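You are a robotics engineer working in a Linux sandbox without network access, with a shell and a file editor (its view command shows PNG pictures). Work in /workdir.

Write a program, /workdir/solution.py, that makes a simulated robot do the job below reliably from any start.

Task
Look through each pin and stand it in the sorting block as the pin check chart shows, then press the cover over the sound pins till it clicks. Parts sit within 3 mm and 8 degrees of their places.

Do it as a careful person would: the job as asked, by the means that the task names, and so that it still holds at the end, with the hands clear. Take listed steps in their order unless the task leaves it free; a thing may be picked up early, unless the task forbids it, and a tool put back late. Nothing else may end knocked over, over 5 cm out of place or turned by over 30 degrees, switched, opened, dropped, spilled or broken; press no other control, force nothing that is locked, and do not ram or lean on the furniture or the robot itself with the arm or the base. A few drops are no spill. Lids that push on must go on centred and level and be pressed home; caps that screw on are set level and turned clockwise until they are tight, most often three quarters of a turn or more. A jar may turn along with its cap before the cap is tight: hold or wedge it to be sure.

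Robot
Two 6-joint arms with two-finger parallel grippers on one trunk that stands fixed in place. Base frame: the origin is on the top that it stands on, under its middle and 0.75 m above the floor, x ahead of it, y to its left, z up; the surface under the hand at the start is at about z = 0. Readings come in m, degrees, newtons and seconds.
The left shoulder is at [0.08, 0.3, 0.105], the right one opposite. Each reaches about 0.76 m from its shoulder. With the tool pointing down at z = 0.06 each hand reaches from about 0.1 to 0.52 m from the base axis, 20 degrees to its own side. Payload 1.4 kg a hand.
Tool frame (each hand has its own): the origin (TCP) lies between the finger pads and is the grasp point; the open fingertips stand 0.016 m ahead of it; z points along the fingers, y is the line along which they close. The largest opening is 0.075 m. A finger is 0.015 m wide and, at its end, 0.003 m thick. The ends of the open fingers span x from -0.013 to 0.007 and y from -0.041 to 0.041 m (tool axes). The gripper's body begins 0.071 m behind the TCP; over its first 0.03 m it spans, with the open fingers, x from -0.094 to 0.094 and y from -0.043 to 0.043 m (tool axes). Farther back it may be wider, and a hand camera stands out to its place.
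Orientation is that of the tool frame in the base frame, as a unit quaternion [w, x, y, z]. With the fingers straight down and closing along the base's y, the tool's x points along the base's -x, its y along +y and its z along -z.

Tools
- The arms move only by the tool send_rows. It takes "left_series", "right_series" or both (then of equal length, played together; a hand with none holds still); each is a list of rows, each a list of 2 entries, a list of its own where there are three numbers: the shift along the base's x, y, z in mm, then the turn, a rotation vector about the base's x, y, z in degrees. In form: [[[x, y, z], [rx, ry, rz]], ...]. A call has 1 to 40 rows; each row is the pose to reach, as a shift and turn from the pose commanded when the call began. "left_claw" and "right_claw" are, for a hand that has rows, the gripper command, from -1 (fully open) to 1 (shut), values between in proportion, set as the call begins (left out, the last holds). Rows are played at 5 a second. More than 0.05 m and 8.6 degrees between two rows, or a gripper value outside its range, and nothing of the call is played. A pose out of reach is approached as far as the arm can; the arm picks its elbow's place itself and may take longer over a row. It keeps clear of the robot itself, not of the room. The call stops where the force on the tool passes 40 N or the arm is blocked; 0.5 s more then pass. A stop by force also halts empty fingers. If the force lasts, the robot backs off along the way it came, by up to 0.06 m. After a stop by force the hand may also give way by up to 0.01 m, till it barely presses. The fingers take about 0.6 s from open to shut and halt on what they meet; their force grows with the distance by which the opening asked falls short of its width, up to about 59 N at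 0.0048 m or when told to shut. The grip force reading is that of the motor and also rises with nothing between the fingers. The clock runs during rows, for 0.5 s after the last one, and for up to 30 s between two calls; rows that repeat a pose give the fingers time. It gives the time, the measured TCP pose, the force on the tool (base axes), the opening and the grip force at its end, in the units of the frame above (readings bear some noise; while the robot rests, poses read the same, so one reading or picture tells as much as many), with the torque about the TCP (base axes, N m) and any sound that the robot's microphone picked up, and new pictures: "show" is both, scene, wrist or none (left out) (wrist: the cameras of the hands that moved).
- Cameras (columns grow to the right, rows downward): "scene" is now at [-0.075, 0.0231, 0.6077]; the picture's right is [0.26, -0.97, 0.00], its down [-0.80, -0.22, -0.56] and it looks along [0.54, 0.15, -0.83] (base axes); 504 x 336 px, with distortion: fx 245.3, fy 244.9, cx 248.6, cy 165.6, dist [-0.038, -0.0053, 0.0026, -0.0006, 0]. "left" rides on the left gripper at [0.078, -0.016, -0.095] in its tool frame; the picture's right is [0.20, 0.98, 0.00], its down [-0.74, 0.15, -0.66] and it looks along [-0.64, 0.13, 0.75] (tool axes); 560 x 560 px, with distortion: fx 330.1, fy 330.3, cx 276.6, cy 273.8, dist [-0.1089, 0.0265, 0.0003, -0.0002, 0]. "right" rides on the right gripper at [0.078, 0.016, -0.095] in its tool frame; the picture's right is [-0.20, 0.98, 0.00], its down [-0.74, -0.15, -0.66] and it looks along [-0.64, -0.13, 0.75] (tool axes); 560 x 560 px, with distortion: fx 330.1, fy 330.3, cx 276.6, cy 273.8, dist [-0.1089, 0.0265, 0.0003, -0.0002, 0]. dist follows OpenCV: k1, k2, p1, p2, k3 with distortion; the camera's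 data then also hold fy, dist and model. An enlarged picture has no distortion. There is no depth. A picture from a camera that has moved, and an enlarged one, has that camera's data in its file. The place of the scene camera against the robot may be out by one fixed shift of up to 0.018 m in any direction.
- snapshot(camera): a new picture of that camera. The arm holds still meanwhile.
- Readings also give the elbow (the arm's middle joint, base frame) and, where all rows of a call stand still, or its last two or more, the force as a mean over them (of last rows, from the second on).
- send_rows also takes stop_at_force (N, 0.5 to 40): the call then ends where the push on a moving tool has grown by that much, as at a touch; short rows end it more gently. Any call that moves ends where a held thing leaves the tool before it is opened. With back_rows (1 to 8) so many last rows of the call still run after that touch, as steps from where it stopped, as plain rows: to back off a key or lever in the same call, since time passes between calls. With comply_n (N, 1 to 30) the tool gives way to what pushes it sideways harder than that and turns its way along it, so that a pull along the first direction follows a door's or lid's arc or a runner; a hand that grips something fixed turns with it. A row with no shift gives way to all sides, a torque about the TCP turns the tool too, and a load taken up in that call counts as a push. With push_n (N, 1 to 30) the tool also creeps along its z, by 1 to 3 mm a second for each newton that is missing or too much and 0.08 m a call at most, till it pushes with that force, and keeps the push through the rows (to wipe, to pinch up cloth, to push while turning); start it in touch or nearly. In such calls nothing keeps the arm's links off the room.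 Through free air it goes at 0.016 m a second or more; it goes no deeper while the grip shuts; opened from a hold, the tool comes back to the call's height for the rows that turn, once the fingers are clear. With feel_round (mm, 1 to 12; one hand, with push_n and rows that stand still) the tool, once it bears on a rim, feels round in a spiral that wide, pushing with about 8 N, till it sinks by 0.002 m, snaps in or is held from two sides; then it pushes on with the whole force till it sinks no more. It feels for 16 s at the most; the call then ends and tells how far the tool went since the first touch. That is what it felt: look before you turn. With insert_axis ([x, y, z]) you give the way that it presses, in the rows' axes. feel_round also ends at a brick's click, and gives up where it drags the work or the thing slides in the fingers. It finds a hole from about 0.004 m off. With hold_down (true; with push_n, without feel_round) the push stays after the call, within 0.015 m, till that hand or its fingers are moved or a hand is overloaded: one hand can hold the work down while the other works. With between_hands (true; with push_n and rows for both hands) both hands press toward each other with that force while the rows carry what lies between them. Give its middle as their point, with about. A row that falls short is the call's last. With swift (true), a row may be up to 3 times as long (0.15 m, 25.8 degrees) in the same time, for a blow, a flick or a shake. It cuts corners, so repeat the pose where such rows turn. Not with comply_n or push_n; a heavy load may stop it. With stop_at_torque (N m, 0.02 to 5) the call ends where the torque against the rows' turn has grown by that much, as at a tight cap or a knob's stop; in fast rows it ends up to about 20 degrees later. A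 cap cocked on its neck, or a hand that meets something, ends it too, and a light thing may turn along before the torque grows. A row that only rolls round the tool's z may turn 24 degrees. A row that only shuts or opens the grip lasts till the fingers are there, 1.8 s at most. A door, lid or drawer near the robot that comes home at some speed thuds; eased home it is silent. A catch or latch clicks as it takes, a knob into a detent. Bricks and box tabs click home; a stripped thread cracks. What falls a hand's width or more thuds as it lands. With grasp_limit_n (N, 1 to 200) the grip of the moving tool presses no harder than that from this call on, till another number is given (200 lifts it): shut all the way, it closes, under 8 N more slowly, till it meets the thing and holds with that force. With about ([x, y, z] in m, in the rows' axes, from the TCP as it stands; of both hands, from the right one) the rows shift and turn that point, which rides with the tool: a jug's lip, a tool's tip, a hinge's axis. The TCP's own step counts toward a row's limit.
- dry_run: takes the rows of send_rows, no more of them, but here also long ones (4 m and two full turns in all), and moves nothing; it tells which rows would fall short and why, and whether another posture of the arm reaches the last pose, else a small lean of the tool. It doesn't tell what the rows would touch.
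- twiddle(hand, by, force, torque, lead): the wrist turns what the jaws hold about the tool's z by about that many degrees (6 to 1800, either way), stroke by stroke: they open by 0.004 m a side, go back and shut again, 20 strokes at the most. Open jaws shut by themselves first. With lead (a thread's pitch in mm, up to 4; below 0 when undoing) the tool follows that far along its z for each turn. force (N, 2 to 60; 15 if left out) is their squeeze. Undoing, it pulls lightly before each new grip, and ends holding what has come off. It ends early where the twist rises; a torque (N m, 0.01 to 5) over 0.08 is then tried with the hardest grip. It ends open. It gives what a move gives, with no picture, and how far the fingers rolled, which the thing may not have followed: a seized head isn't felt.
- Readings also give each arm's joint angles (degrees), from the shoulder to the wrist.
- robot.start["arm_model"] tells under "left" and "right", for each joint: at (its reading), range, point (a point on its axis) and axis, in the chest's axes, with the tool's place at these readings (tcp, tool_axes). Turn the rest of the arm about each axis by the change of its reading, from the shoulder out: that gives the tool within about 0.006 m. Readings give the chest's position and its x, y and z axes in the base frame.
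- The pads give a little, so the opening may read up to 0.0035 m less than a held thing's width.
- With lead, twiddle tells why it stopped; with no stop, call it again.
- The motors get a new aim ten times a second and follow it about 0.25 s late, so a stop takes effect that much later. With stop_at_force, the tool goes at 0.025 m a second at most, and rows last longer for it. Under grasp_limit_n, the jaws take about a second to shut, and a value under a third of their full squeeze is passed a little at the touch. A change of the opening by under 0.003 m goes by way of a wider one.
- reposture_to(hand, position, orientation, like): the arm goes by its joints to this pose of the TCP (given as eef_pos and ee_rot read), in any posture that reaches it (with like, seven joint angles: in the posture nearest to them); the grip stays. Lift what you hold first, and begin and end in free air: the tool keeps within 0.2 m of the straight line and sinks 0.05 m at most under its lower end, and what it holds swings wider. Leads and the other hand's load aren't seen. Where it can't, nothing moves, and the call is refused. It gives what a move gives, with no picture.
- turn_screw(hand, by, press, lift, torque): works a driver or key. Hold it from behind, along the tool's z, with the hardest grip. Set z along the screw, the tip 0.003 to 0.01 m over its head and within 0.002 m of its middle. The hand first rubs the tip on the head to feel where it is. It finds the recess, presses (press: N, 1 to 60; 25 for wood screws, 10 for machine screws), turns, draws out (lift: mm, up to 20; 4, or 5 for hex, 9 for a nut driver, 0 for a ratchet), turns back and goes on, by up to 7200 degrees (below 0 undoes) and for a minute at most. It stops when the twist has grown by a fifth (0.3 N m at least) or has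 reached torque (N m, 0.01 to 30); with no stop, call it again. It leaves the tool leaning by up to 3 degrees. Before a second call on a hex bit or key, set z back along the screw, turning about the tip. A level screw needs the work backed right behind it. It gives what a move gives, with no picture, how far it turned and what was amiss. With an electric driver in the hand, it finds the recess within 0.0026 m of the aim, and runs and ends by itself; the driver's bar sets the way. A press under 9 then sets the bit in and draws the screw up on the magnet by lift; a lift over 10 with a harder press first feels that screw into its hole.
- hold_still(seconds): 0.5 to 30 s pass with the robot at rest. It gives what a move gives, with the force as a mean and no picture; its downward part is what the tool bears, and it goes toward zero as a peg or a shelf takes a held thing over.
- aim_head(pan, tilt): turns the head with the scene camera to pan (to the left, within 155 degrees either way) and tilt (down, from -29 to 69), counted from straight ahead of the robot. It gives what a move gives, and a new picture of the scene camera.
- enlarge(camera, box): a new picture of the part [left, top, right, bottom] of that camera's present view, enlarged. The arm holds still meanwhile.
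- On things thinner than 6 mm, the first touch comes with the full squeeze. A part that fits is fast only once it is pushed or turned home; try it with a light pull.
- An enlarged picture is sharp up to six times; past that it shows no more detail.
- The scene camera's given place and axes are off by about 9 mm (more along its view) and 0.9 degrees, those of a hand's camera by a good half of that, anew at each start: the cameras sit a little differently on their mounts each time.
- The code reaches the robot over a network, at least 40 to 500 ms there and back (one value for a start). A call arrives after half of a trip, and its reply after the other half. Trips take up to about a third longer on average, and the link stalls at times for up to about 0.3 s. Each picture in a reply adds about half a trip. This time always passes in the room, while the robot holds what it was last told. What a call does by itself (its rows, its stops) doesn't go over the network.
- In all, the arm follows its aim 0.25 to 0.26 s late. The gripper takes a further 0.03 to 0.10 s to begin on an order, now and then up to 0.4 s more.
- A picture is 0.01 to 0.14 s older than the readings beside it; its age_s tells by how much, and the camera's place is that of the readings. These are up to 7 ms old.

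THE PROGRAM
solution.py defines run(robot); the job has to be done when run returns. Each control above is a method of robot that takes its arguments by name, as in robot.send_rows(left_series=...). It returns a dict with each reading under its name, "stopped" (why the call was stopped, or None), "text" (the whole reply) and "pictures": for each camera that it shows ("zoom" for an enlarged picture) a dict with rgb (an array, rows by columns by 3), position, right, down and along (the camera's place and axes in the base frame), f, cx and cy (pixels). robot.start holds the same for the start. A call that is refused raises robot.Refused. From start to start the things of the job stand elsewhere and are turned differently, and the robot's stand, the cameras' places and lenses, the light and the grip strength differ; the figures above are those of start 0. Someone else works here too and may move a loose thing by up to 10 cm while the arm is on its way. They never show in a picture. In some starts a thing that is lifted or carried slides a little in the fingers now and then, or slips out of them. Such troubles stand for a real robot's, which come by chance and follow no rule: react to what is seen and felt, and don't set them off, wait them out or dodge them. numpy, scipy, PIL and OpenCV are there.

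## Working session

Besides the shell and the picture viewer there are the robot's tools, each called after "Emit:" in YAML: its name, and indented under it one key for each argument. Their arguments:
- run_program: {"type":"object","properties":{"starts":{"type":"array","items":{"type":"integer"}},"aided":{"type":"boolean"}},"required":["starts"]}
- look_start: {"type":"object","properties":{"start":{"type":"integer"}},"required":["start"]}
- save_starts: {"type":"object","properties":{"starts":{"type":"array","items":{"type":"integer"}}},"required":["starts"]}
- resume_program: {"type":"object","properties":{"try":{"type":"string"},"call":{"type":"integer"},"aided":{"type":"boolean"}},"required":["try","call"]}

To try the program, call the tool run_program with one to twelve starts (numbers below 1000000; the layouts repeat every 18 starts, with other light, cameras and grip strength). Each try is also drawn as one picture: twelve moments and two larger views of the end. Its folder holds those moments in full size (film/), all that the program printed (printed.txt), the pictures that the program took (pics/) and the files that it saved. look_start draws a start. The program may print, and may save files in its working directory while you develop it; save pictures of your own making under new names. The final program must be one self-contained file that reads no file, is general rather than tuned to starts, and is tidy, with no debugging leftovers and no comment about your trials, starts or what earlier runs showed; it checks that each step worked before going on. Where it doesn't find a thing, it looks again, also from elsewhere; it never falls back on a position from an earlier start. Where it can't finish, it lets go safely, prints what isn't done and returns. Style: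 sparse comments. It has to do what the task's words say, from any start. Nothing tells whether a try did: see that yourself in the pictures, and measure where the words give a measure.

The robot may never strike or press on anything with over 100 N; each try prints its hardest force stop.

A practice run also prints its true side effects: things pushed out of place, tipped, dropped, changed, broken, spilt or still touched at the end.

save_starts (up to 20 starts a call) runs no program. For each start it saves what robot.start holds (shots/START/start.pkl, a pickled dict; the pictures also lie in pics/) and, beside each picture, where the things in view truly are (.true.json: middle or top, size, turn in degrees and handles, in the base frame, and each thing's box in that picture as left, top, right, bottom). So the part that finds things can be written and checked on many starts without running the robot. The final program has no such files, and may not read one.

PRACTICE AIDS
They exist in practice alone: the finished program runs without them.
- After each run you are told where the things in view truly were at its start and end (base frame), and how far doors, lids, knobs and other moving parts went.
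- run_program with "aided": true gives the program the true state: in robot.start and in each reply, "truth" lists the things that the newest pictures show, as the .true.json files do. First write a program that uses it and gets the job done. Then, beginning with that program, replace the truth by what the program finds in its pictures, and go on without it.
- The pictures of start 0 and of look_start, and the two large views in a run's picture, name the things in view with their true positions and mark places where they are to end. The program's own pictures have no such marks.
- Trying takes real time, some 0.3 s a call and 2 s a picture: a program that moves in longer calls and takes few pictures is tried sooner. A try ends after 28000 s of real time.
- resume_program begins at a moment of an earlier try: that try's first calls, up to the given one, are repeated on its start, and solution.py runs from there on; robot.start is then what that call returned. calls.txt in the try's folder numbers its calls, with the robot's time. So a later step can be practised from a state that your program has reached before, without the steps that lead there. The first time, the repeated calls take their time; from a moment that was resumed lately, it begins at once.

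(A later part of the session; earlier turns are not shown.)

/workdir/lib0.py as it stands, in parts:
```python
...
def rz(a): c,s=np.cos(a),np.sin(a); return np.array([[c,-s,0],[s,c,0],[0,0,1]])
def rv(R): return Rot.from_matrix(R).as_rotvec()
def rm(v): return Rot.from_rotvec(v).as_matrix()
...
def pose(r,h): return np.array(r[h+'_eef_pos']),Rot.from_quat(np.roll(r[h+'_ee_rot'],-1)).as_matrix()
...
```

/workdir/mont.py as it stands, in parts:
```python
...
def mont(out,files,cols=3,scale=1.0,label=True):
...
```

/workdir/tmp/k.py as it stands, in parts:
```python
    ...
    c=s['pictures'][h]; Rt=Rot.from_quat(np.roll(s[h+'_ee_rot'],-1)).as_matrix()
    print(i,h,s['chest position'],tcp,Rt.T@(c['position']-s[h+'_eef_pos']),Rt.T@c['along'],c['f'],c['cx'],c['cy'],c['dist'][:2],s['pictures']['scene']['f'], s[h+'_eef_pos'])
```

View /workdir/tmp/a.png

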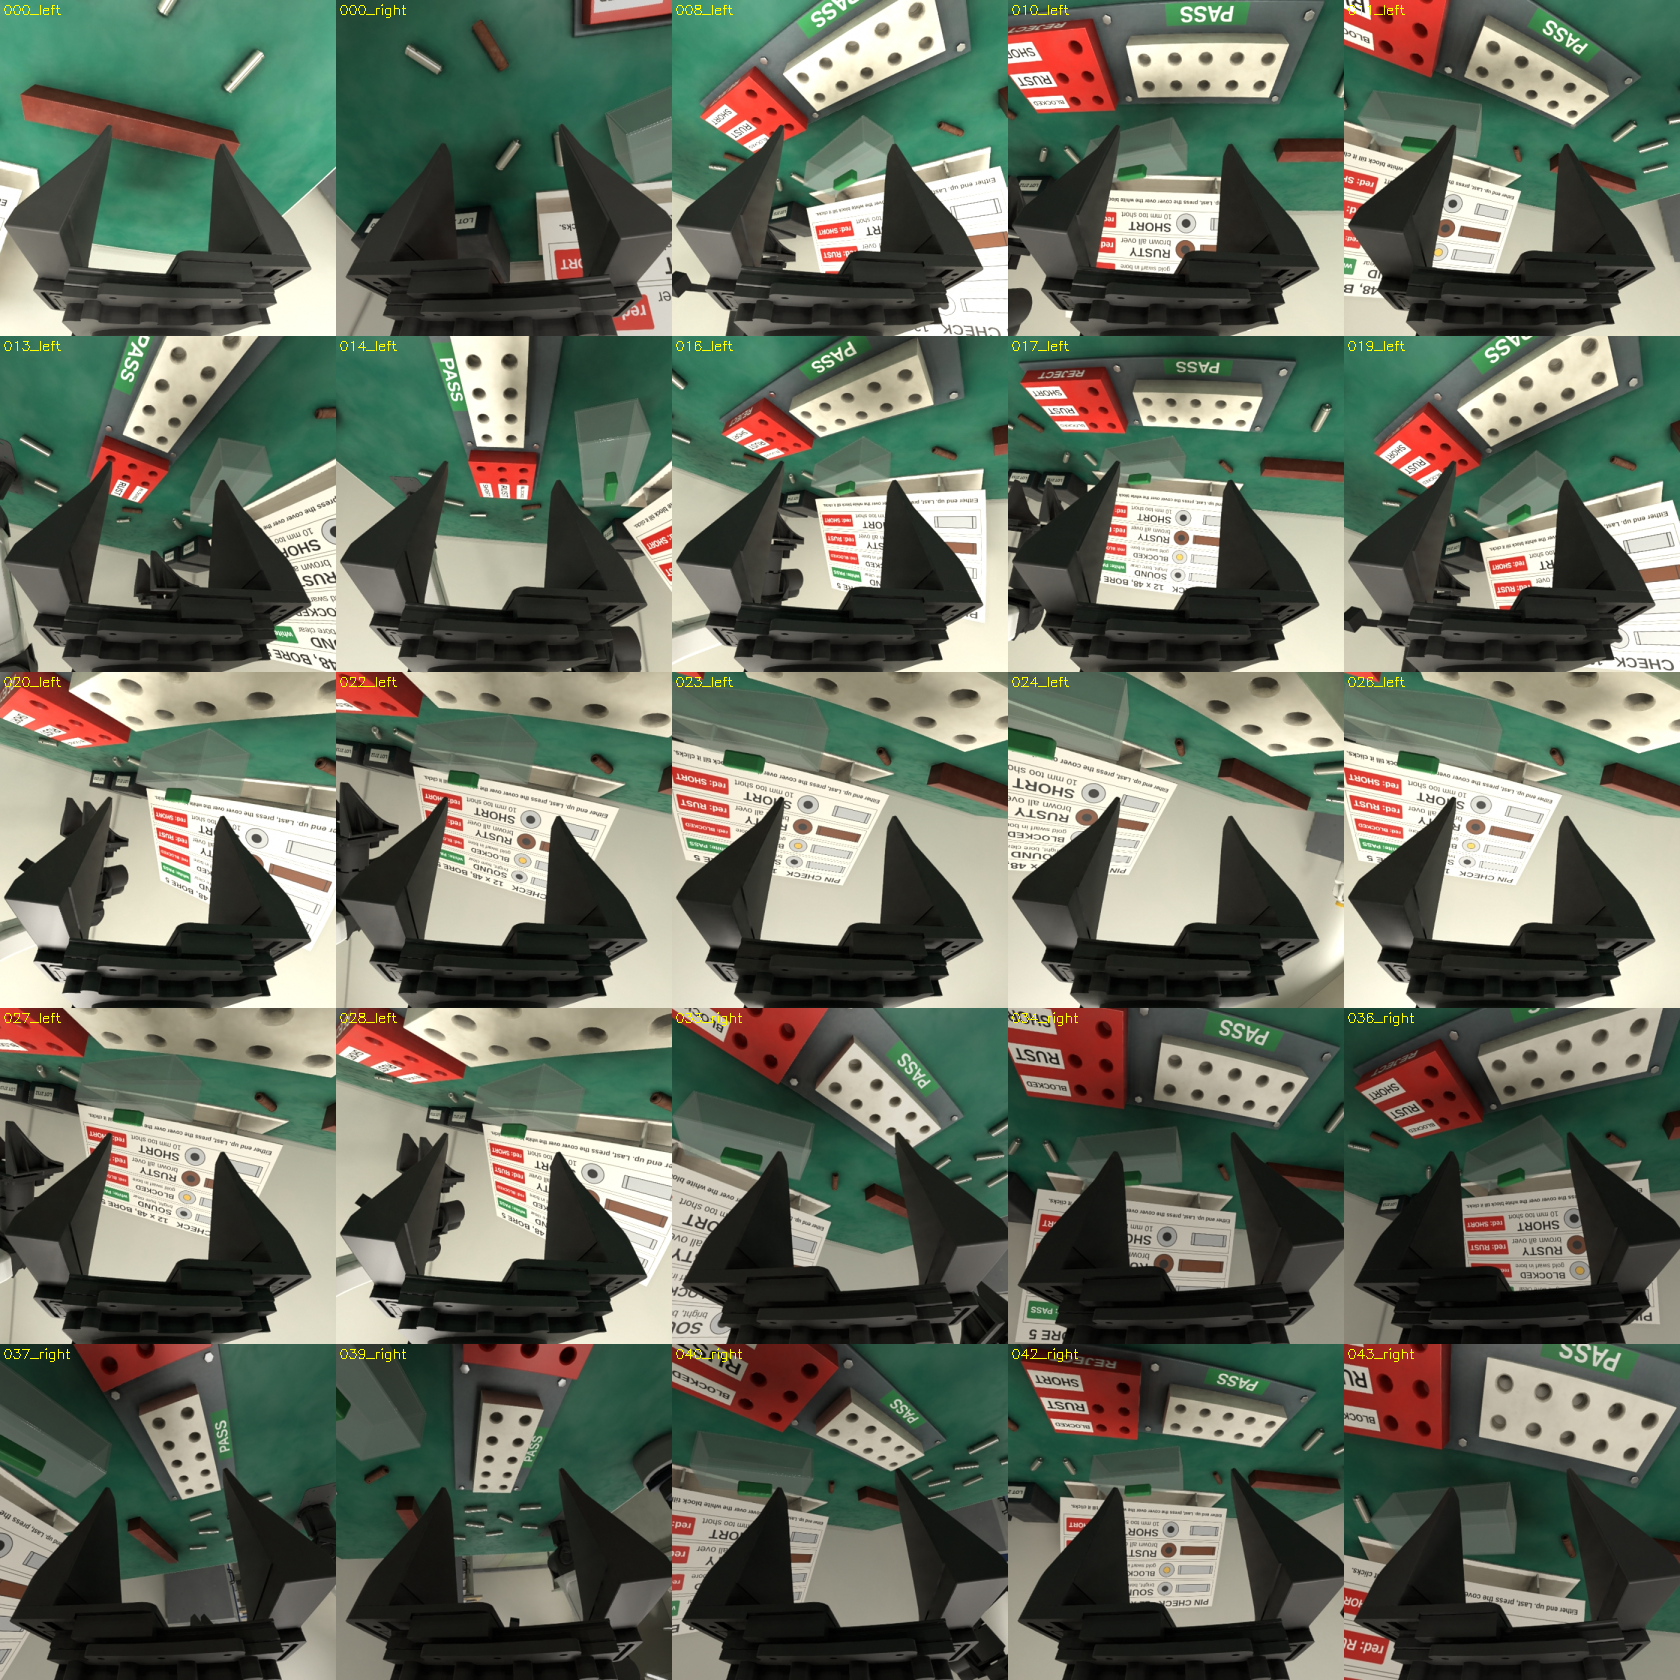

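```bash
cd /workdir; cat > vis0.py <<'EOF'
import cv2, numpy as np
from lib0 import *
from scipy.optimize import least_squares
from scipy.ndimage import map_coordinates
class Cam:
    def __init__(s,p):
        s.rgb=p['rgb']; s.f=np.array([p['f'],p.get('fy',p['f'])]); s.c=np.array([p['cx'],p['cy']]); s.k=np.array(p.get('dist',np.zeros(5)),float)
        u,_,v=np.linalg.svd(np.array([p['right'],p['down'],p['along']]).T); s.R=u@v; s.p=np.array(p['position'],float)
    def pix(s,X):
        x=X[...,0]/X[...,2]; y=X[...,1]/X[...,2]; r=np.minimum(x*x+y*y,3); k=s.k; g=1+r*(k[0]+r*(k[1]+r*k[4]))
        return np.stack([x*g+2*k[2]*x*y+k[3]*(r+2*x*x),y*g+k[2]*(r+2*y*y)+2*k[3]*x*y],-1)*s.f+s.c
    def proj(s,X,p=None,R=None): return s.pix((X-(s.p if p is None else p))@(s.R if R is None else R))
    def ray(s,uv):
        uv=np.array(uv,float); n=cv2.undistortPoints(uv.reshape(-1,1,2),np.array([[s.f[0],0,s.c[0]],[0,s.f[1],s.c[1]],[0,0,1]]),s.k).reshape(uv.shape)
        return np.concatenate([n,np.ones(n.shape[:-1]+(1,))],-1)@s.R.T
    def hit(s,uv,z):
        d=s.ray(uv); return s.p+d*((z-s.p[2])/d[...,2:])
def samp(im,uv): return map_coordinates(im,[uv[...,1],uv[...,0]],order=1,mode='nearest')
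G0=dict(px=.017,py=.032,r=.008,wx=.032,wy=.080,rpx=.034,ry0=-.134,rpy=.032,rxc=0.0,rz=0.0,rx0=-.052,rx1=.052,rya=-.118,ryb=-.225,rr=.008)
def model(g):
    H=[(x*g['px'],y*g['py'],0,g['r']) for x in (1,-1) for y in (2,1,0,-1,-2)]
    H+=[(g['rxc']+x*g['rpx'],g['ry0']-y*g['rpy'],g['rz'],g['rr']) for x,y in ((1,0),(1,1),(0,0),(0,1),(-1,0))]
    P=[];N=[];K=[]
    a=np.arange(16)*np.pi/8; n=np.c_[np.cos(a),np.sin(a),0*a]
    for i,h in enumerate(H): P.append(np.array(h[:3])+n*h[3]); N.append(n); K+=[i]*16
    def rect(x0,x1,y0,y1,z,k):
        t=np.linspace(.04,.96,20)
        for j,(A,B,nn) in enumerate((((x0,y0),(x0,y1),(1,0)),((x1,y0),(x1,y1),(-1,0)),((x0,y0),(x1,y0),(0,1)),((x0,y1),(x1,y1),(0,-1)))):
            P.append(np.c_[A[0]+(B[0]-A[0])*t,A[1]+(B[1]-A[1])*t,z+0*t]); N.append(np.tile([*nn,0],(20,1))); K.extend([k+j]*20)
    rect(-g['wx'],g['wx'],-g['wy'],g['wy'],0,20); rect(g['rx0'],g['rx1'],g['ryb'],g['rya'],g['rz'],30)
    return np.array(H),np.vstack(P),np.vstack(N).astype(float),np.array(K)
def logr(c,s=0.7): return cv2.GaussianBlur(np.log(c.rgb[...,0].astype(np.float32)+15),(0,0),s)
def coarse(c,p,R,g,span=7):
    H,P,N,K=model(g); im=logr(c,1.5); h,w=im.shape
    A=np.vstack([P[K>=20][::2]+N[K>=20][::2]*.004,P[K<20][::2]+N[K<20][::2]*.004]); B=np.vstack([P[K>=20][::2]-N[K>=20][::2]*.005,P[K<20][::2]-N[K<20][::2]*.005])
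    best=(-9,)
    for sc in (-.02,-.01,0,.01,.02):
      for roll in np.arange(-span,span+1,1.5):
        R1=R@rz(roll*D); p1=p+R[:,2]*sc
        a=c.proj(A,p1,R1); b=c.proj(B,p1,R1)
        sh=np.stack(np.meshgrid(*[np.arange(-span,span+.1,.5)*D*c.f[0]]*2),-1).reshape(-1,1,2)
        ua=np.round(a+sh).astype(int); ub=np.round(b+sh).astype(int)
        ok=(ua>0).all(-1)&(ub>0).all(-1)&(ua<[w,h]).all(-1)&(ub<[w,h]).all(-1)
        ua[~ok]=0;ub[~ok]=0
        d=np.clip(im[ua[...,1],ua[...,0]]-im[ub[...,1],ub[...,0]],-.4,.4)*ok
        s=d.sum(1); i=s.argmax()
        if s[i]>best[0]: best=(s[i],A[ok[i]],(a+sh[i])[ok[i]],p1,R1)
    s,X,uv,p,R=best
    x=least_squares(lambda x:np.r_[(c.proj(X,p+x[:3],rm(x[3:])@R)-uv).ravel(),x[:3]*300],np.zeros(6)).x
    return p+x[:3],rm(x[3:])@R,s
def edges(c,p,R,g,rng):
    H,P,N,K=model(g); im=cv2.GaussianBlur(c.rgb[...,0].astype(np.float32),(0,0),0.6); h,w=im.shape
    u=c.proj(P,p,R); T=np.cross(N,[0,0,1]); t=c.proj(P+T*1e-4,p,R)-u; n=np.c_[t[:,1],-t[:,0]]; n/=np.linalg.norm(n,axis=1)[:,None]
    n*=np.sign(((c.proj(P+N*1e-4,p,R)-u)*n).sum(1))[:,None]
    s=np.arange(-rng-1,rng+1.01,.25); v=samp(im,u[:,None]+n[:,None]*s[:,None]); d=(v[:,4:]-v[:,:-4]); s=s[2:-2]
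    i=(d*np.exp(-.5*(s/rng)**2)).argmax(1); ii=np.clip(i,2,len(s)-3); r=np.arange(len(i))
    a,b,cc=d[r,ii-2],d[r,ii],d[r,ii+2]; off=s[ii]+np.clip(.25*(a-cc)/np.minimum(a-2*b+cc,-1e-3),-.5,.5)
    ok=(i==ii)&(b>0.05*v.mean(1))&(u>5).all(1)&(u<[w-5,h-5]).all(1)&(((P-p)@R)[:,2]>0.03)
    return np.where(ok)[0],(u+n*off[:,None])[ok],n[ok]
def fit(c,p,R,g,rngs=(6,4,3,2)):
    P=model(g)[1]
    for rng in rngs:
        i,u,n=edges(c,p,R,g,rng)
        o=least_squares(lambda x:((c.proj(P[i],p+x[:3],rm(x[3:])@R)-u)*n).sum(1),np.zeros(6),loss='cauchy',f_scale=rng/4,x_scale=.01); x=o.x
        p,R=p+x[:3],rm(x[3:])@R
    return p,R,len(i),np.median(abs(o.fun))
def draw(c,p,R,g,k=2):
    im=cv2.resize(c.rgb[...,::-1],None,fx=k,fy=k,interpolation=cv2.INTER_CUBIC)
    for u in c.proj(model(g)[1],p,R): cv2.circle(im,tuple(int(x) for x in np.round(((u+.5)*k-.5)*16)),12,(255,0,255),-1,cv2.LINE_AA,4)
    return im
def load(run):
    L=pickle.load(open(f'/workdir/runs/{run}/log.pkl','rb')); return L['start'],L['log']
EOF
cat > tmp/ba.py <<'EOF'
import sys; sys.path.insert(0,'/workdir')
from vis0 import *; from mont import mont
O=np.array([0.298,0.007,0.03]); g=dict(G0); V=[]
for run in ('005_start2','005_start20'):
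    st,L=load(run)
    for r in L:
        for h,p in r['pictures'].items():
            if r['tag']=='view' and p['position'][2]>0.15:
                c=Cam(p); p1,R1,s=coarse(c,c.p-O,c.R,g); p1,R1,n,e=fit(c,p1,R1,g); V.append([c,p1,R1,run,h,r]); print(run,h,round(s,1),n,round(e,2),(p1+O-c.p)*1000,rv(R1@c.R.T)/D)
pickle.dump(V,open('tmp/V.pkl','wb'))
mont('tmp/a.png',[draw(v[0],v[1],v[2],g,1)[:300] for v in V[:18]],3)
EOF
python3 tmp/ba.py
```

```text
005_start2 left 65.0 311 0.62 [ -4.3314 -11.1331  -0.6236] [-0.164  -0.5933  5.7878]
005_start2 left 72.6 347 0.34 [  1.6209 -17.0886  -0.7023] [ 0.4215 -0.9522  5.9294]
005_start2 left 67.4 322 0.47 [  8.3235 -16.1888  -1.9268] [-0.0294 -1.6139  5.7642]
005_start2 left 65.2 321 0.55 [-9.3357 -8.1017  4.0094] [0.9311 0.3722 5.8763]
005_start2 left 64.4 314 0.58 [-9.9917  0.7174  3.7944] [1.2464 0.8437 5.7043]
005_start2 left 73.2 378 0.46 [ -5.5949 -12.1676   1.8327] [-0.5917  1.0234  5.5643]
005_start2 left 73.2 387 0.54 [  1.4863 -12.9308  -0.2578] [-1.3646 -0.3199  5.1343]
005_start2 left 67.6 342 0.6 [ -6.6794 -11.8367  -0.788 ] [-0.1859 -0.9515  5.5829]
005_start2 right 63.0 295 0.44 [ 17.3671 -12.1526   1.8443] [-4.8372  0.4825  1.2397]
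005_start2 right 71.3 340 0.58 [ 17.9548 -12.9946   0.0286] [-5.4703  0.8158  1.0326]
005_start2 right 71.5 358 0.43 [ 17.9393 -19.4539  -5.4149] [-5.2098  0.6329  1.4542]
005_start2 right 58.3 270 0.35 [15.3025 -9.976   3.3781] [-4.3507  0.5283  1.5224]
005_start2 right 58.6 269 0.36 [12.6708 -8.5165  3.1831] [-3.6011  0.8378  1.7446]
005_start2 right 70.4 358 0.56 [ 15.3674 -14.4134   4.3837] [-5.143   0.938   0.2282]
005_start2 right 75.5 374 0.43 [ 20.4293 -16.7587  -0.0115] [-5.8536  0.0154  0.6819]
005_start2 right 67.7 304 0.48 [ 16.5741 -12.2032  -1.6383] [-4.3268  0.5629  2.1045]
005_start2 right 63.2 296 0.4 [ 17.4236 -12.1025   1.9693] [-4.8026  0.4087  1.2706]
005_start20 left 70.4 353 0.59 [ -2.0156 -11.1513  -8.2591] [-1.1342 -0.2846  5.7976]
005_start20 left 74.2 361 0.39 [  3.9614 -16.0647  -8.6359] [-0.8792 -0.9549  5.8026]
005_start20 left 68.8 323 0.42 [ 10.7075 -15.5714  -9.6725] [-1.2103 -2.0446  5.5352]
005_start20 left 67.7 328 0.49 [-4.0107 -8.5248 -3.6935] [0.3404 1.489  5.7241]
005_start20 left 67.5 329 0.52 [-4.269  -2.6277 -2.6632] [1.5624 1.9637 5.4141]
005_start20 left 75.0 390 0.42 [ -0.5054 -13.7565  -6.1199] [-1.5728  1.5472  5.1475]
005_start20 left 73.8 387 0.44 [  5.5521 -13.1699  -8.9367] [-2.5889 -0.451   4.792 ]
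005_start20 left 70.7 358 0.63 [ -3.2904 -11.9036  -8.1136] [-1.0095 -0.352   5.6036]
005_start20 right 68.1 318 0.38 [  7.5772 -18.2241   2.0145] [-3.632   0.2696  1.6419]
005_start20 right 73.6 349 0.38 [  6.3736 -16.2296  -2.3136] [-3.9493 -0.172   1.9237]
005_start20 right 76.9 367 0.47 [  8.4768 -13.1459  -7.1191] [-5.0304 -0.3696  1.8406]
005_start20 right 55.6 289 0.38 [ 10.376  -20.168    2.7411] [-3.2922  1.0886  1.9444]
005_start20 right 53.9 294 0.39 [ 12.7189 -19.9904   1.9247] [-2.8621  1.5381  2.2041]
005_start20 right 71.9 359 0.38 [  8.4134 -21.0122  -3.6106] [-3.6569  0.279   1.2239]
005_start20 right 75.3 371 0.44 [  9.6183 -17.0692  -3.3005] [-5.0045 -0.7282  1.2564]
005_start20 right 70.8 319 0.6 [  5.9073 -11.5549   1.6912] [-3.6394  0.055   2.1498]
005_start20 right 67.7 321 0.4 [  7.6258 -18.3213   1.8063] [-3.6649  0.2824  1.6696]
```

View /workdir/tmp/a.png

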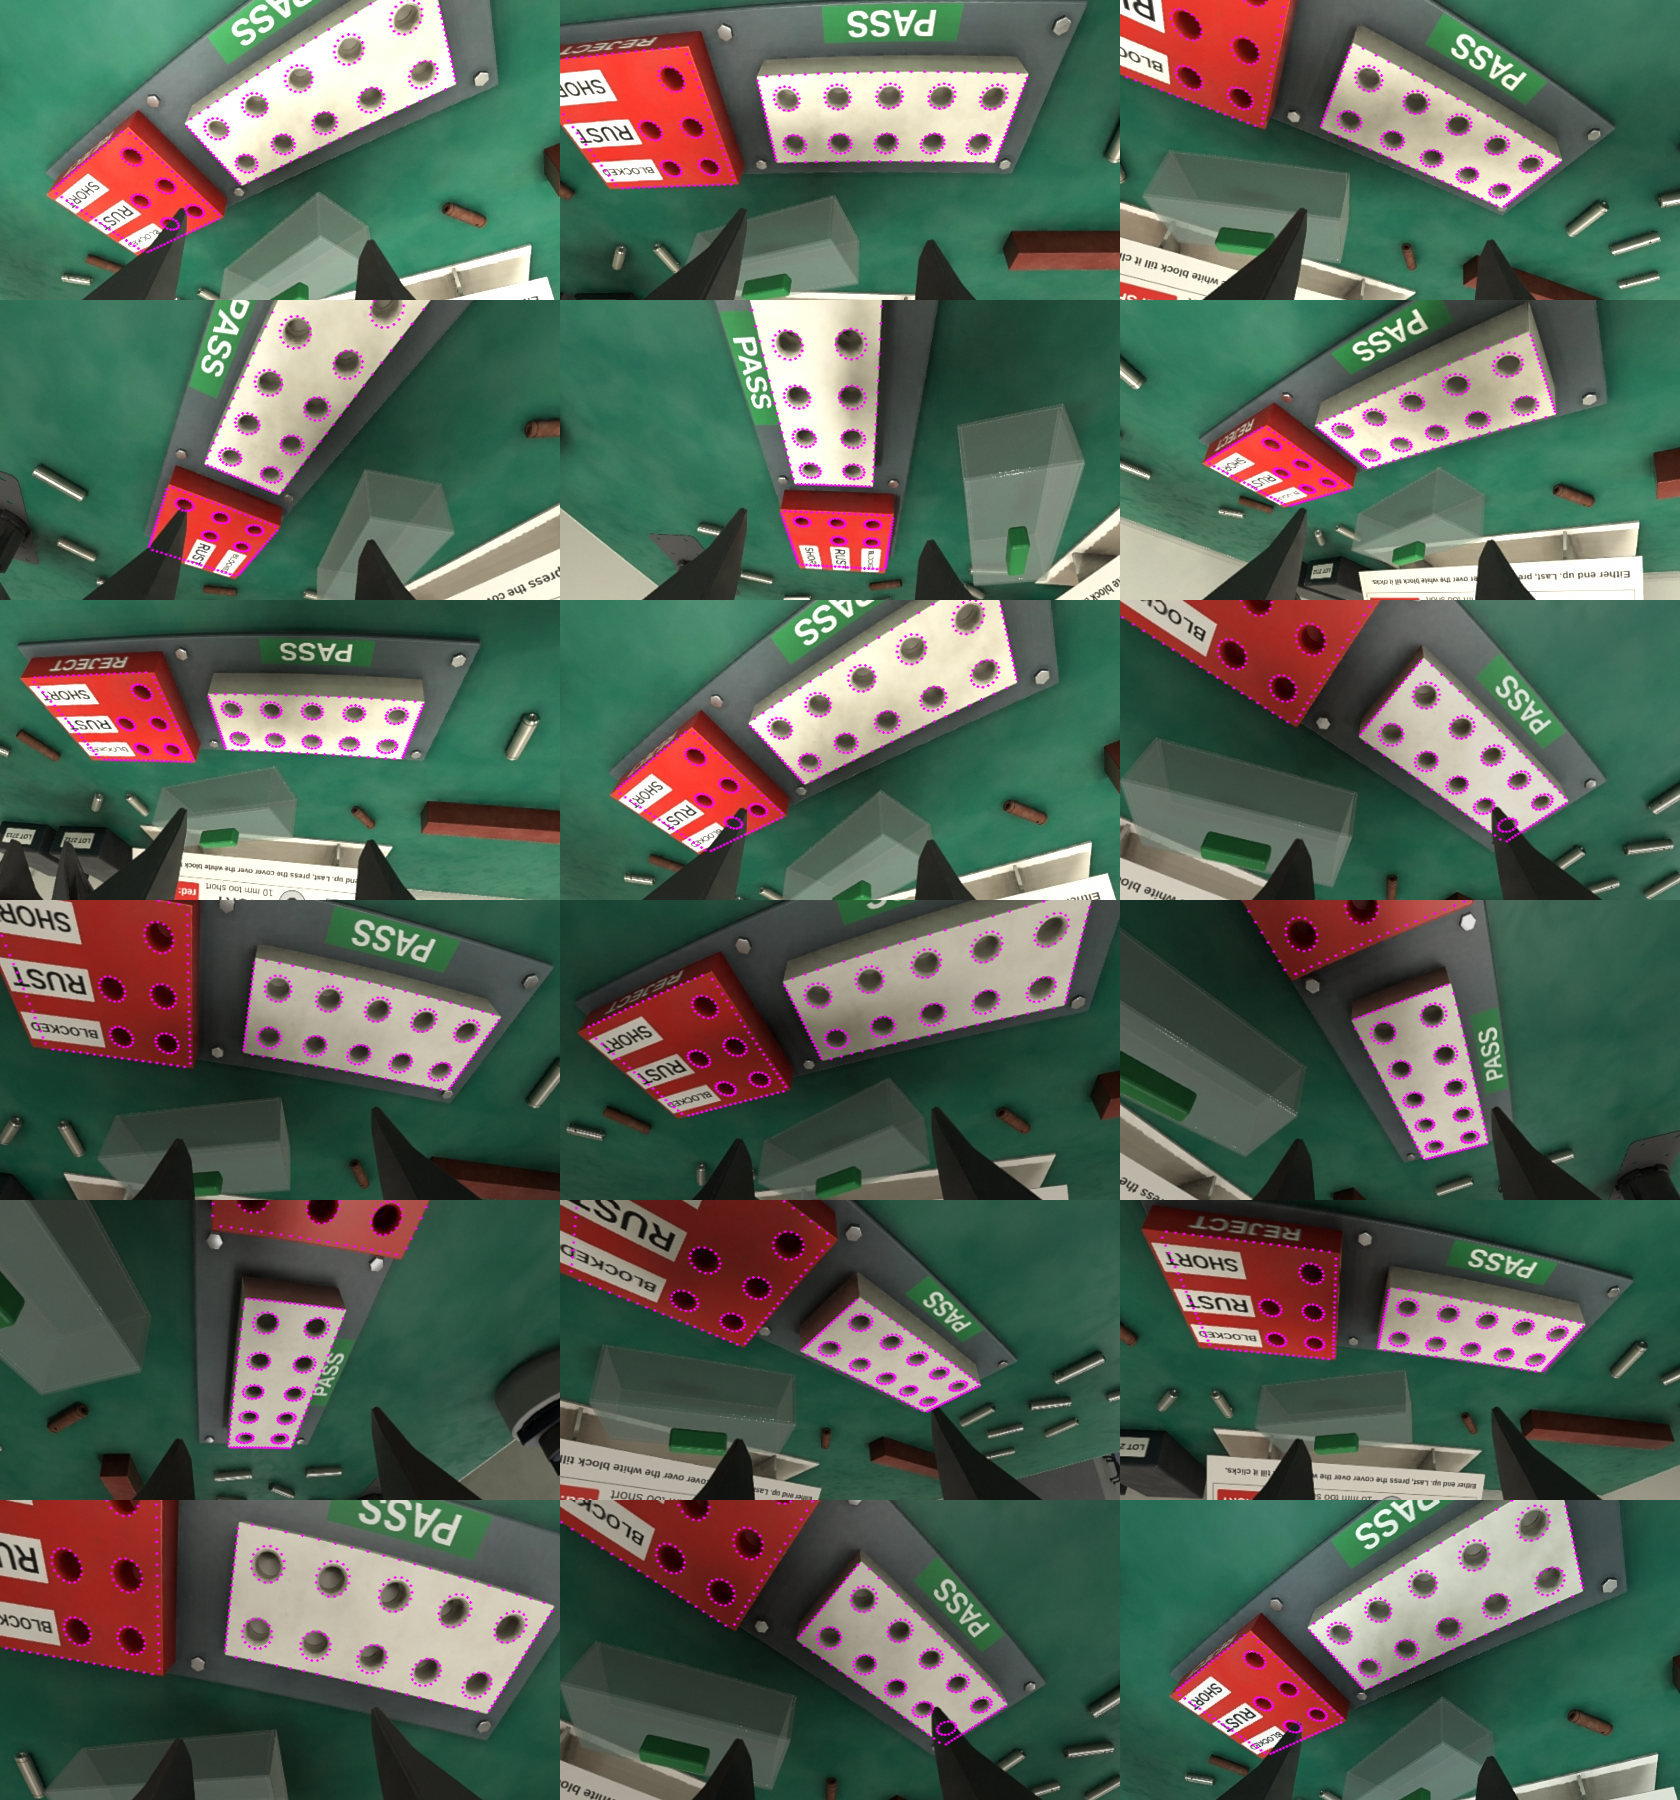

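```bash
cd /workdir; cat > tmp/ba2.py <<'EOF'
import sys; sys.path.insert(0,'/workdir')
from vis0 import *; from mont import mont
from scipy.sparse import lil_matrix
V=pickle.load(open('tmp/V.pkl','rb')); g=dict(G0); g['ryb']=-.245; keys=[k for k in g if k!='py']
for it,rng in enumerate((6,4,3,2,2)):
    E=[edges(v[0],v[1],v[2],g,rng) for v in V]; nk=len(keys)
    def res(x):
        gg=dict(g); gg.update({k:g[k]+x[i] for i,k in enumerate(keys)}); P=model(gg)[1]
        return np.concatenate([((v[0].proj(P[i],v[1]+x[nk+6*j:nk+6*j+3],rm(x[nk+6*j+3:nk+6*j+6])@v[2])-u)*n).sum(1) for j,(v,(i,u,n)) in enumerate(zip(V,E))])
    S=lil_matrix((sum(len(e[0]) for e in E),nk+6*len(V))); S[:,:nk]=1; a=0
    for j,e in enumerate(E): S[a:a+len(e[0]),nk+6*j:nk+6*j+6]=1; a+=len(e[0])
    o=least_squares(res,np.zeros(nk+6*len(V)),jac_sparsity=S,loss='cauchy',f_scale=rng/4,x_scale='jac',max_nfev=25); x=o.x
    for i,k in enumerate(keys): g[k]+=x[i]
    for j,v in enumerate(V): v[1]=v[1]+x[nk+6*j:nk+6*j+3]; v[2]=rm(x[nk+6*j+3:nk+6*j+6])@v[2]
    print(np.median(abs(o.fun)),{k:round(float(v)*1000,2) for k,v in g.items()})
pickle.dump((V,g),open('tmp/V2.pkl','wb'))
EOF
python3 tmp/ba2.py
cat > tmp/cal.py <<'EOF'
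import sys; sys.path.insert(0,'/workdir')
from vis0 import *
V,g=pickle.load(open('tmp/V2.pkl','rb'))
for run in ('005_start2','005_start20'):
    W=[v for v in V if v[3]==run]
    def res(x,raw=False):
        out=[]
        for c,p,R,_,h,r in W:
            y=x[5:17] if h=='left' else x[17:29]
            pr,Rr=pose(r,h); q=ik(h,pr,Rr); pc=Rr.T@(c.p-pr); Rc=Rr.T@c.R
            pt,Rt=fk(h,q+y[:6]); P=pt+Rt@(pc+y[6:9]); Q=Rt@rm(y[9:12])@Rc
            B=rz(x[3]); out.append(np.r_[(x[:3]+B@p*(1+x[4])-P)*1000,rv(B@R@Q.T)/D*4])
        if raw: return np.array(out)
        return np.r_[np.ravel(out),x[4]*10,x[5:11]/D/8,x[17:23]/D/8,x[11:14]*100,x[23:26]*100,x[14:17]/D/2,x[26:29]/D/2]
    x=np.zeros(29); x[:3]=[.298,.007,.03]
    x=least_squares(res,x,x_scale=.01).x
    print(run,x[:3],x[3]/D,x[4]); 
    for y in (x[5:17],x[17:29]): print(y[:6]/D,y[6:9]*1000,y[9:]/D)
    print(np.round(res(x,True)/[1,1,1,4,4,4],2))
EOF
python3 tmp/cal.py
```

```text
0.20560922448798735 {'px': 16.07, 'py': 32.0, 'r': 7.22, 'wx': 32.06, 'wy': 80.12, 'rpx': 34.2, 'ry0': -133.68, 'rpy': 32.27, 'rxc': 0.03, 'rz': -0.01, 'rx0': -52.19, 'rx1': 52.22, 'rya': -115.62, 'ryb': -234.97, 'rr': 7.35}
0.19177692129509935 {'px': 16.05, 'py': 32.0, 'r': 7.26, 'wx': 32.05, 'wy': 80.09, 'rpx': 34.19, 'ry0': -133.5, 'rpy': 32.36, 'rxc': 0.06, 'rz': 0.01, 'rx0': -52.15, 'rx1': 52.27, 'rya': -115.54, 'ryb': -234.13, 'rr': 7.34}
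0.18358135538588433 {'px': 16.04, 'py': 32.0, 'r': 7.27, 'wx': 32.04, 'wy': 80.05, 'rpx': 34.17, 'ry0': -133.45, 'rpy': 32.33, 'rxc': 0.09, 'rz': 0.0, 'rx0': -52.1, 'rx1': 52.27, 'rya': -115.48, 'ryb': -233.97, 'rr': 7.34}
0.17846321458336145 {'px': 16.03, 'py': 32.0, 'r': 7.28, 'wx': 32.03, 'wy': 80.04, 'rpx': 34.15, 'ry0': -133.42, 'rpy': 32.3, 'rxc': 0.1, 'rz': -0.01, 'rx0': -52.08, 'rx1': 52.25, 'rya': -115.44, 'ryb': -233.88, 'rr': 7.34}
0.17701488029493073 {'px': 16.03, 'py': 32.0, 'r': 7.27, 'wx': 32.02, 'wy': 80.02, 'rpx': 34.15, 'ry0': -133.38, 'rpy': 32.29, 'rxc': 0.1, 'rz': -0.01, 'rx0': -52.06, 'rx1': 52.25, 'rya': -115.41, 'ryb': -233.82, 'rr': 7.34}
005_start2 [0.2855 0.0084 0.047 ] -1.1227384184155573 -0.011155269825966435
[-1.5297 -0.1422 -2.8656  3.3953  1.3752 -5.5798] [-1.7505 -2.2849 -1.4358] [-0.8839 -0.3422 -0.262 ]
[-0.6623  1.2601 -4.8863  7.5516 -2.0588 -1.3423] [-4.8309  0.8419  4.1472] [ 0.4736  0.0987 -0.1909]
[[ 1.02  1.07 -0.93 -0.33  0.    0.04]
 [ 0.37 -0.74 -0.04  0.03  0.03  0.17]
 [-0.06 -1.03 -0.68  0.03 -0.05  0.25]
 [-0.14 -0.69  1.6   0.23  0.1   0.07]
 [-0.3  -0.21  1.06 -0.12 -0.08  0.17]
 [-0.24  0.69  0.9   0.27  0.04 -0.15]
 [ 0.4   0.89 -0.65  0.12  0.3  -0.34]
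 [-1.05  0.26 -1.34 -0.3  -0.33 -0.17]
 [-0.03 -0.57 -0.06  0.01 -0.05 -0.1 ]
 [ 0.52  0.87  0.05 -0.22  0.08 -0.23]
 [-0.12 -1.12 -0.67  0.07 -0.06 -0.07]
 [-0.17 -0.31 -0.03  0.04  0.02  0.26]
 [ 0.26  0.55  0.58  0.13 -0.02  0.34]
 [-0.59 -0.79  0.47 -0.15  0.47 -0.01]
 [ 0.65  1.03 -0.03 -0.28  0.51 -0.18]
 [-0.5   0.51 -0.1   0.34 -0.76  0.13]
 [-0.02 -0.4  -0.14  0.05 -0.12 -0.09]]
005_start20 [0.2828 0.0092 0.0391] -0.9971496261120254 -0.016280507977488243
[-1.6168 -0.3678 -1.1156  1.7768  1.4857 -5.9672] [1.4094 0.8733 8.2454] [ 0.2314 -0.5925 -0.2951]
[-0.2489  0.5592 -1.946   5.2176 -2.0403 -1.1048] [5.0142 4.3584 2.0808] [-0.1447 -0.8811 -0.4313]
[[-0.04  0.75 -1.16 -0.34 -0.25  0.1 ]
 [ 0.57 -0.44 -0.28 -0.04  0.07  0.13]
 [ 0.45 -0.51 -0.67  0.02  0.15  0.22]
 [ 0.27 -0.54  1.63  0.15  0.25  0.06]
 [ 0.3  -0.35  1.7  -0.08 -0.05  0.15]
 [-0.41  0.16  0.98  0.27 -0.02 -0.16]
 [ 0.21  0.93 -1.32  0.13  0.22 -0.33]
 [-1.35  0.15 -1.01 -0.23 -0.28 -0.11]
 [-0.26 -0.36  0.17  0.01 -0.05 -0.14]
 [-0.53 -0.8  -0.62  0.14 -0.11  0.02]
 [ 0.59 -0.13 -0.74 -0.13  0.03 -0.16]
 [ 0.08  0.14  0.25 -0.03  0.2   0.22]
 [-0.04  0.64  1.09  0.05 -0.12  0.28]
 [ 0.22 -1.38 -0.65  0.13  0.16  0.19]
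 [ 0.47  1.6   1.09 -0.39  0.5  -0.24]
 [-0.31  0.56 -0.39  0.16 -0.52 -0.03]
 [-0.22 -0.43 -0.07 -0.02 -0.02 -0.13]]
```

```bash
cd /workdir; cat > tmp/h.py <<'EOF'
import sys,json; sys.path.insert(0,'/workdir')
from vis0 import *; from mont import mont
V,g=pickle.load(open('tmp/V2.pkl','rb'))
T=[t for t in json.load(open('shots/2/pics/000_scene.true.json'))['things'] if 'pin' in t['name'] and 'rusty' not in t['name']]
obs=[];O=np.array([.285,.008,.035]);B=rz(-1*D)
for c,p,R,run,h,r in V:
    im=c.rgb.astype(float); m=((im[...,0]>0.75*im[...,1])&(im[...,0]>70)).astype(np.uint8); m=cv2.morphologyEx(m,cv2.MORPH_CLOSE,np.ones((3,3)))
    n,lab,st,ce=cv2.connectedComponentsWithStats(m)
    for t in T:
        X=(np.array(t['centre'])-O)@B
        if ((X-p)@R)[2]<.05: continue
        u=c.proj(X,p,R); 
        if not(40<u[0]<520 and 30<u[1]<300): continue
        d=np.linalg.norm(ce-u,axis=1); d[st[:,4]<120]=999; i=d.argmin()
        if d[i]<14:
            ys,xs=np.where(lab==i); obs.append((c,p,R,np.array(t['centre']),np.array(cv2.minAreaRect(np.c_[xs,ys])[0])))
f=lambda x:np.concatenate([c.proj((X-x[:3])@rz(x[3]),p,R)-u for c,p,R,X,u in obs])
o=least_squares(f,np.r_[O,-D],loss='cauchy',f_scale=1,x_scale=.01); print(len(obs),o.x[:3],o.x[3]/D,np.median(abs(o.fun)))
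S={}
for i in range(18):
    for cam in ('scene','left','right'):
        for t in json.load(open(f'shots/{i}/pics/000_{cam}.true.json'))['things']:
            if 'pin' not in t['name'] or 'chart' in t['name']: S.setdefault(t['name'],set()).add((i,tuple(t['centre']),tuple(t['size']),t['yaw']))
for k,v in S.items(): print(k,sorted(v)[:4])
print([t for t in json.load(open(f'shots/9/pics/000_left.true.json'))['things'] if 'cover' in t['name']][:1])
ims=[]
for i in range(0,18,2):
    for h in ('left','right'):
        im=cv2.imread(f'shots/{i}/pics/000_{h}.png')[180:290,150:420]; ims.append(im)
mont('tmp/a.png',ims,6)
im=cv2.imread('runs/004_start2/pics/020_zoom.png')[20:240,220:440]; im=cv2.resize(np.clip(im*2.0,0,255).astype(np.uint8),None,fx=3,fy=3,interpolation=cv2.INTER_CUBIC)
im2=cv2.imread('runs/004_start2/pics/026_zoom.png')[60:280,220:440]; im2=cv2.resize(np.clip(im2*2.0,0,255).astype(np.uint8),None,fx=3,fy=3,interpolation=cv2.INTER_CUBIC)
cv2.imwrite('tmp/b.png',np.vstack([cv2.imread('tmp/a.png')[:,:1320],np.hstack([im,im2])]))
EOF
python3 tmp/h.py
```

```text
47 [0.2905 0.016  0.0267] 0.029476196013670037 0.4190233203926539
dust cover [(0, (0.437, 0.1, 0.038), (0.167, 0.071, 0.076), 54.0), (1, (0.432, -0.259, 0.038), (0.167, 0.071, 0.076), 93.0), (2, (0.443, -0.094, 0.038), (0.167, 0.071, 0.076), 109.0), (3, (0.418, -0.12, 0.038), (0.167, 0.071, 0.076), -97.0)]
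short stop bar [(1, (0.44, 0.175, 0.015), (0.24, 0.03, 0.03), -88.0), (3, (0.44, 0.175, 0.015), (0.24, 0.03, 0.03), -88.0), (4, (0.44, 0.475, 0.015), (0.24, 0.03, 0.03), -88.0), (5, (0.44, 0.175, 0.015), (0.24, 0.03, 0.03), -88.0)]
pin check chart [(1, (0.651, -0.16, 0.153), (0.42, 0.193, 0.305), -94.0), (4, (0.65, 0.194, 0.153), (0.42, 0.193, 0.305), -88.0), (12, (0.616, -0.151, 0.153), (0.42, 0.193, 0.305), -89.0)]
lot box [(1, (0.66, -0.5, 0.03), (0.11, 0.17, 0.06), -87.0), (4, (0.66, -0.34, 0.03), (0.11, 0.17, 0.06), -92.0)]
[{'name': 'dust cover', 'centre': [0.128, 0.027, 0.038], 'size': [0.167, 0.071, 0.076], 'yaw': 101.0, 'tilt': 0, 'foot_top_z': [0.0, 0.076]}]
```

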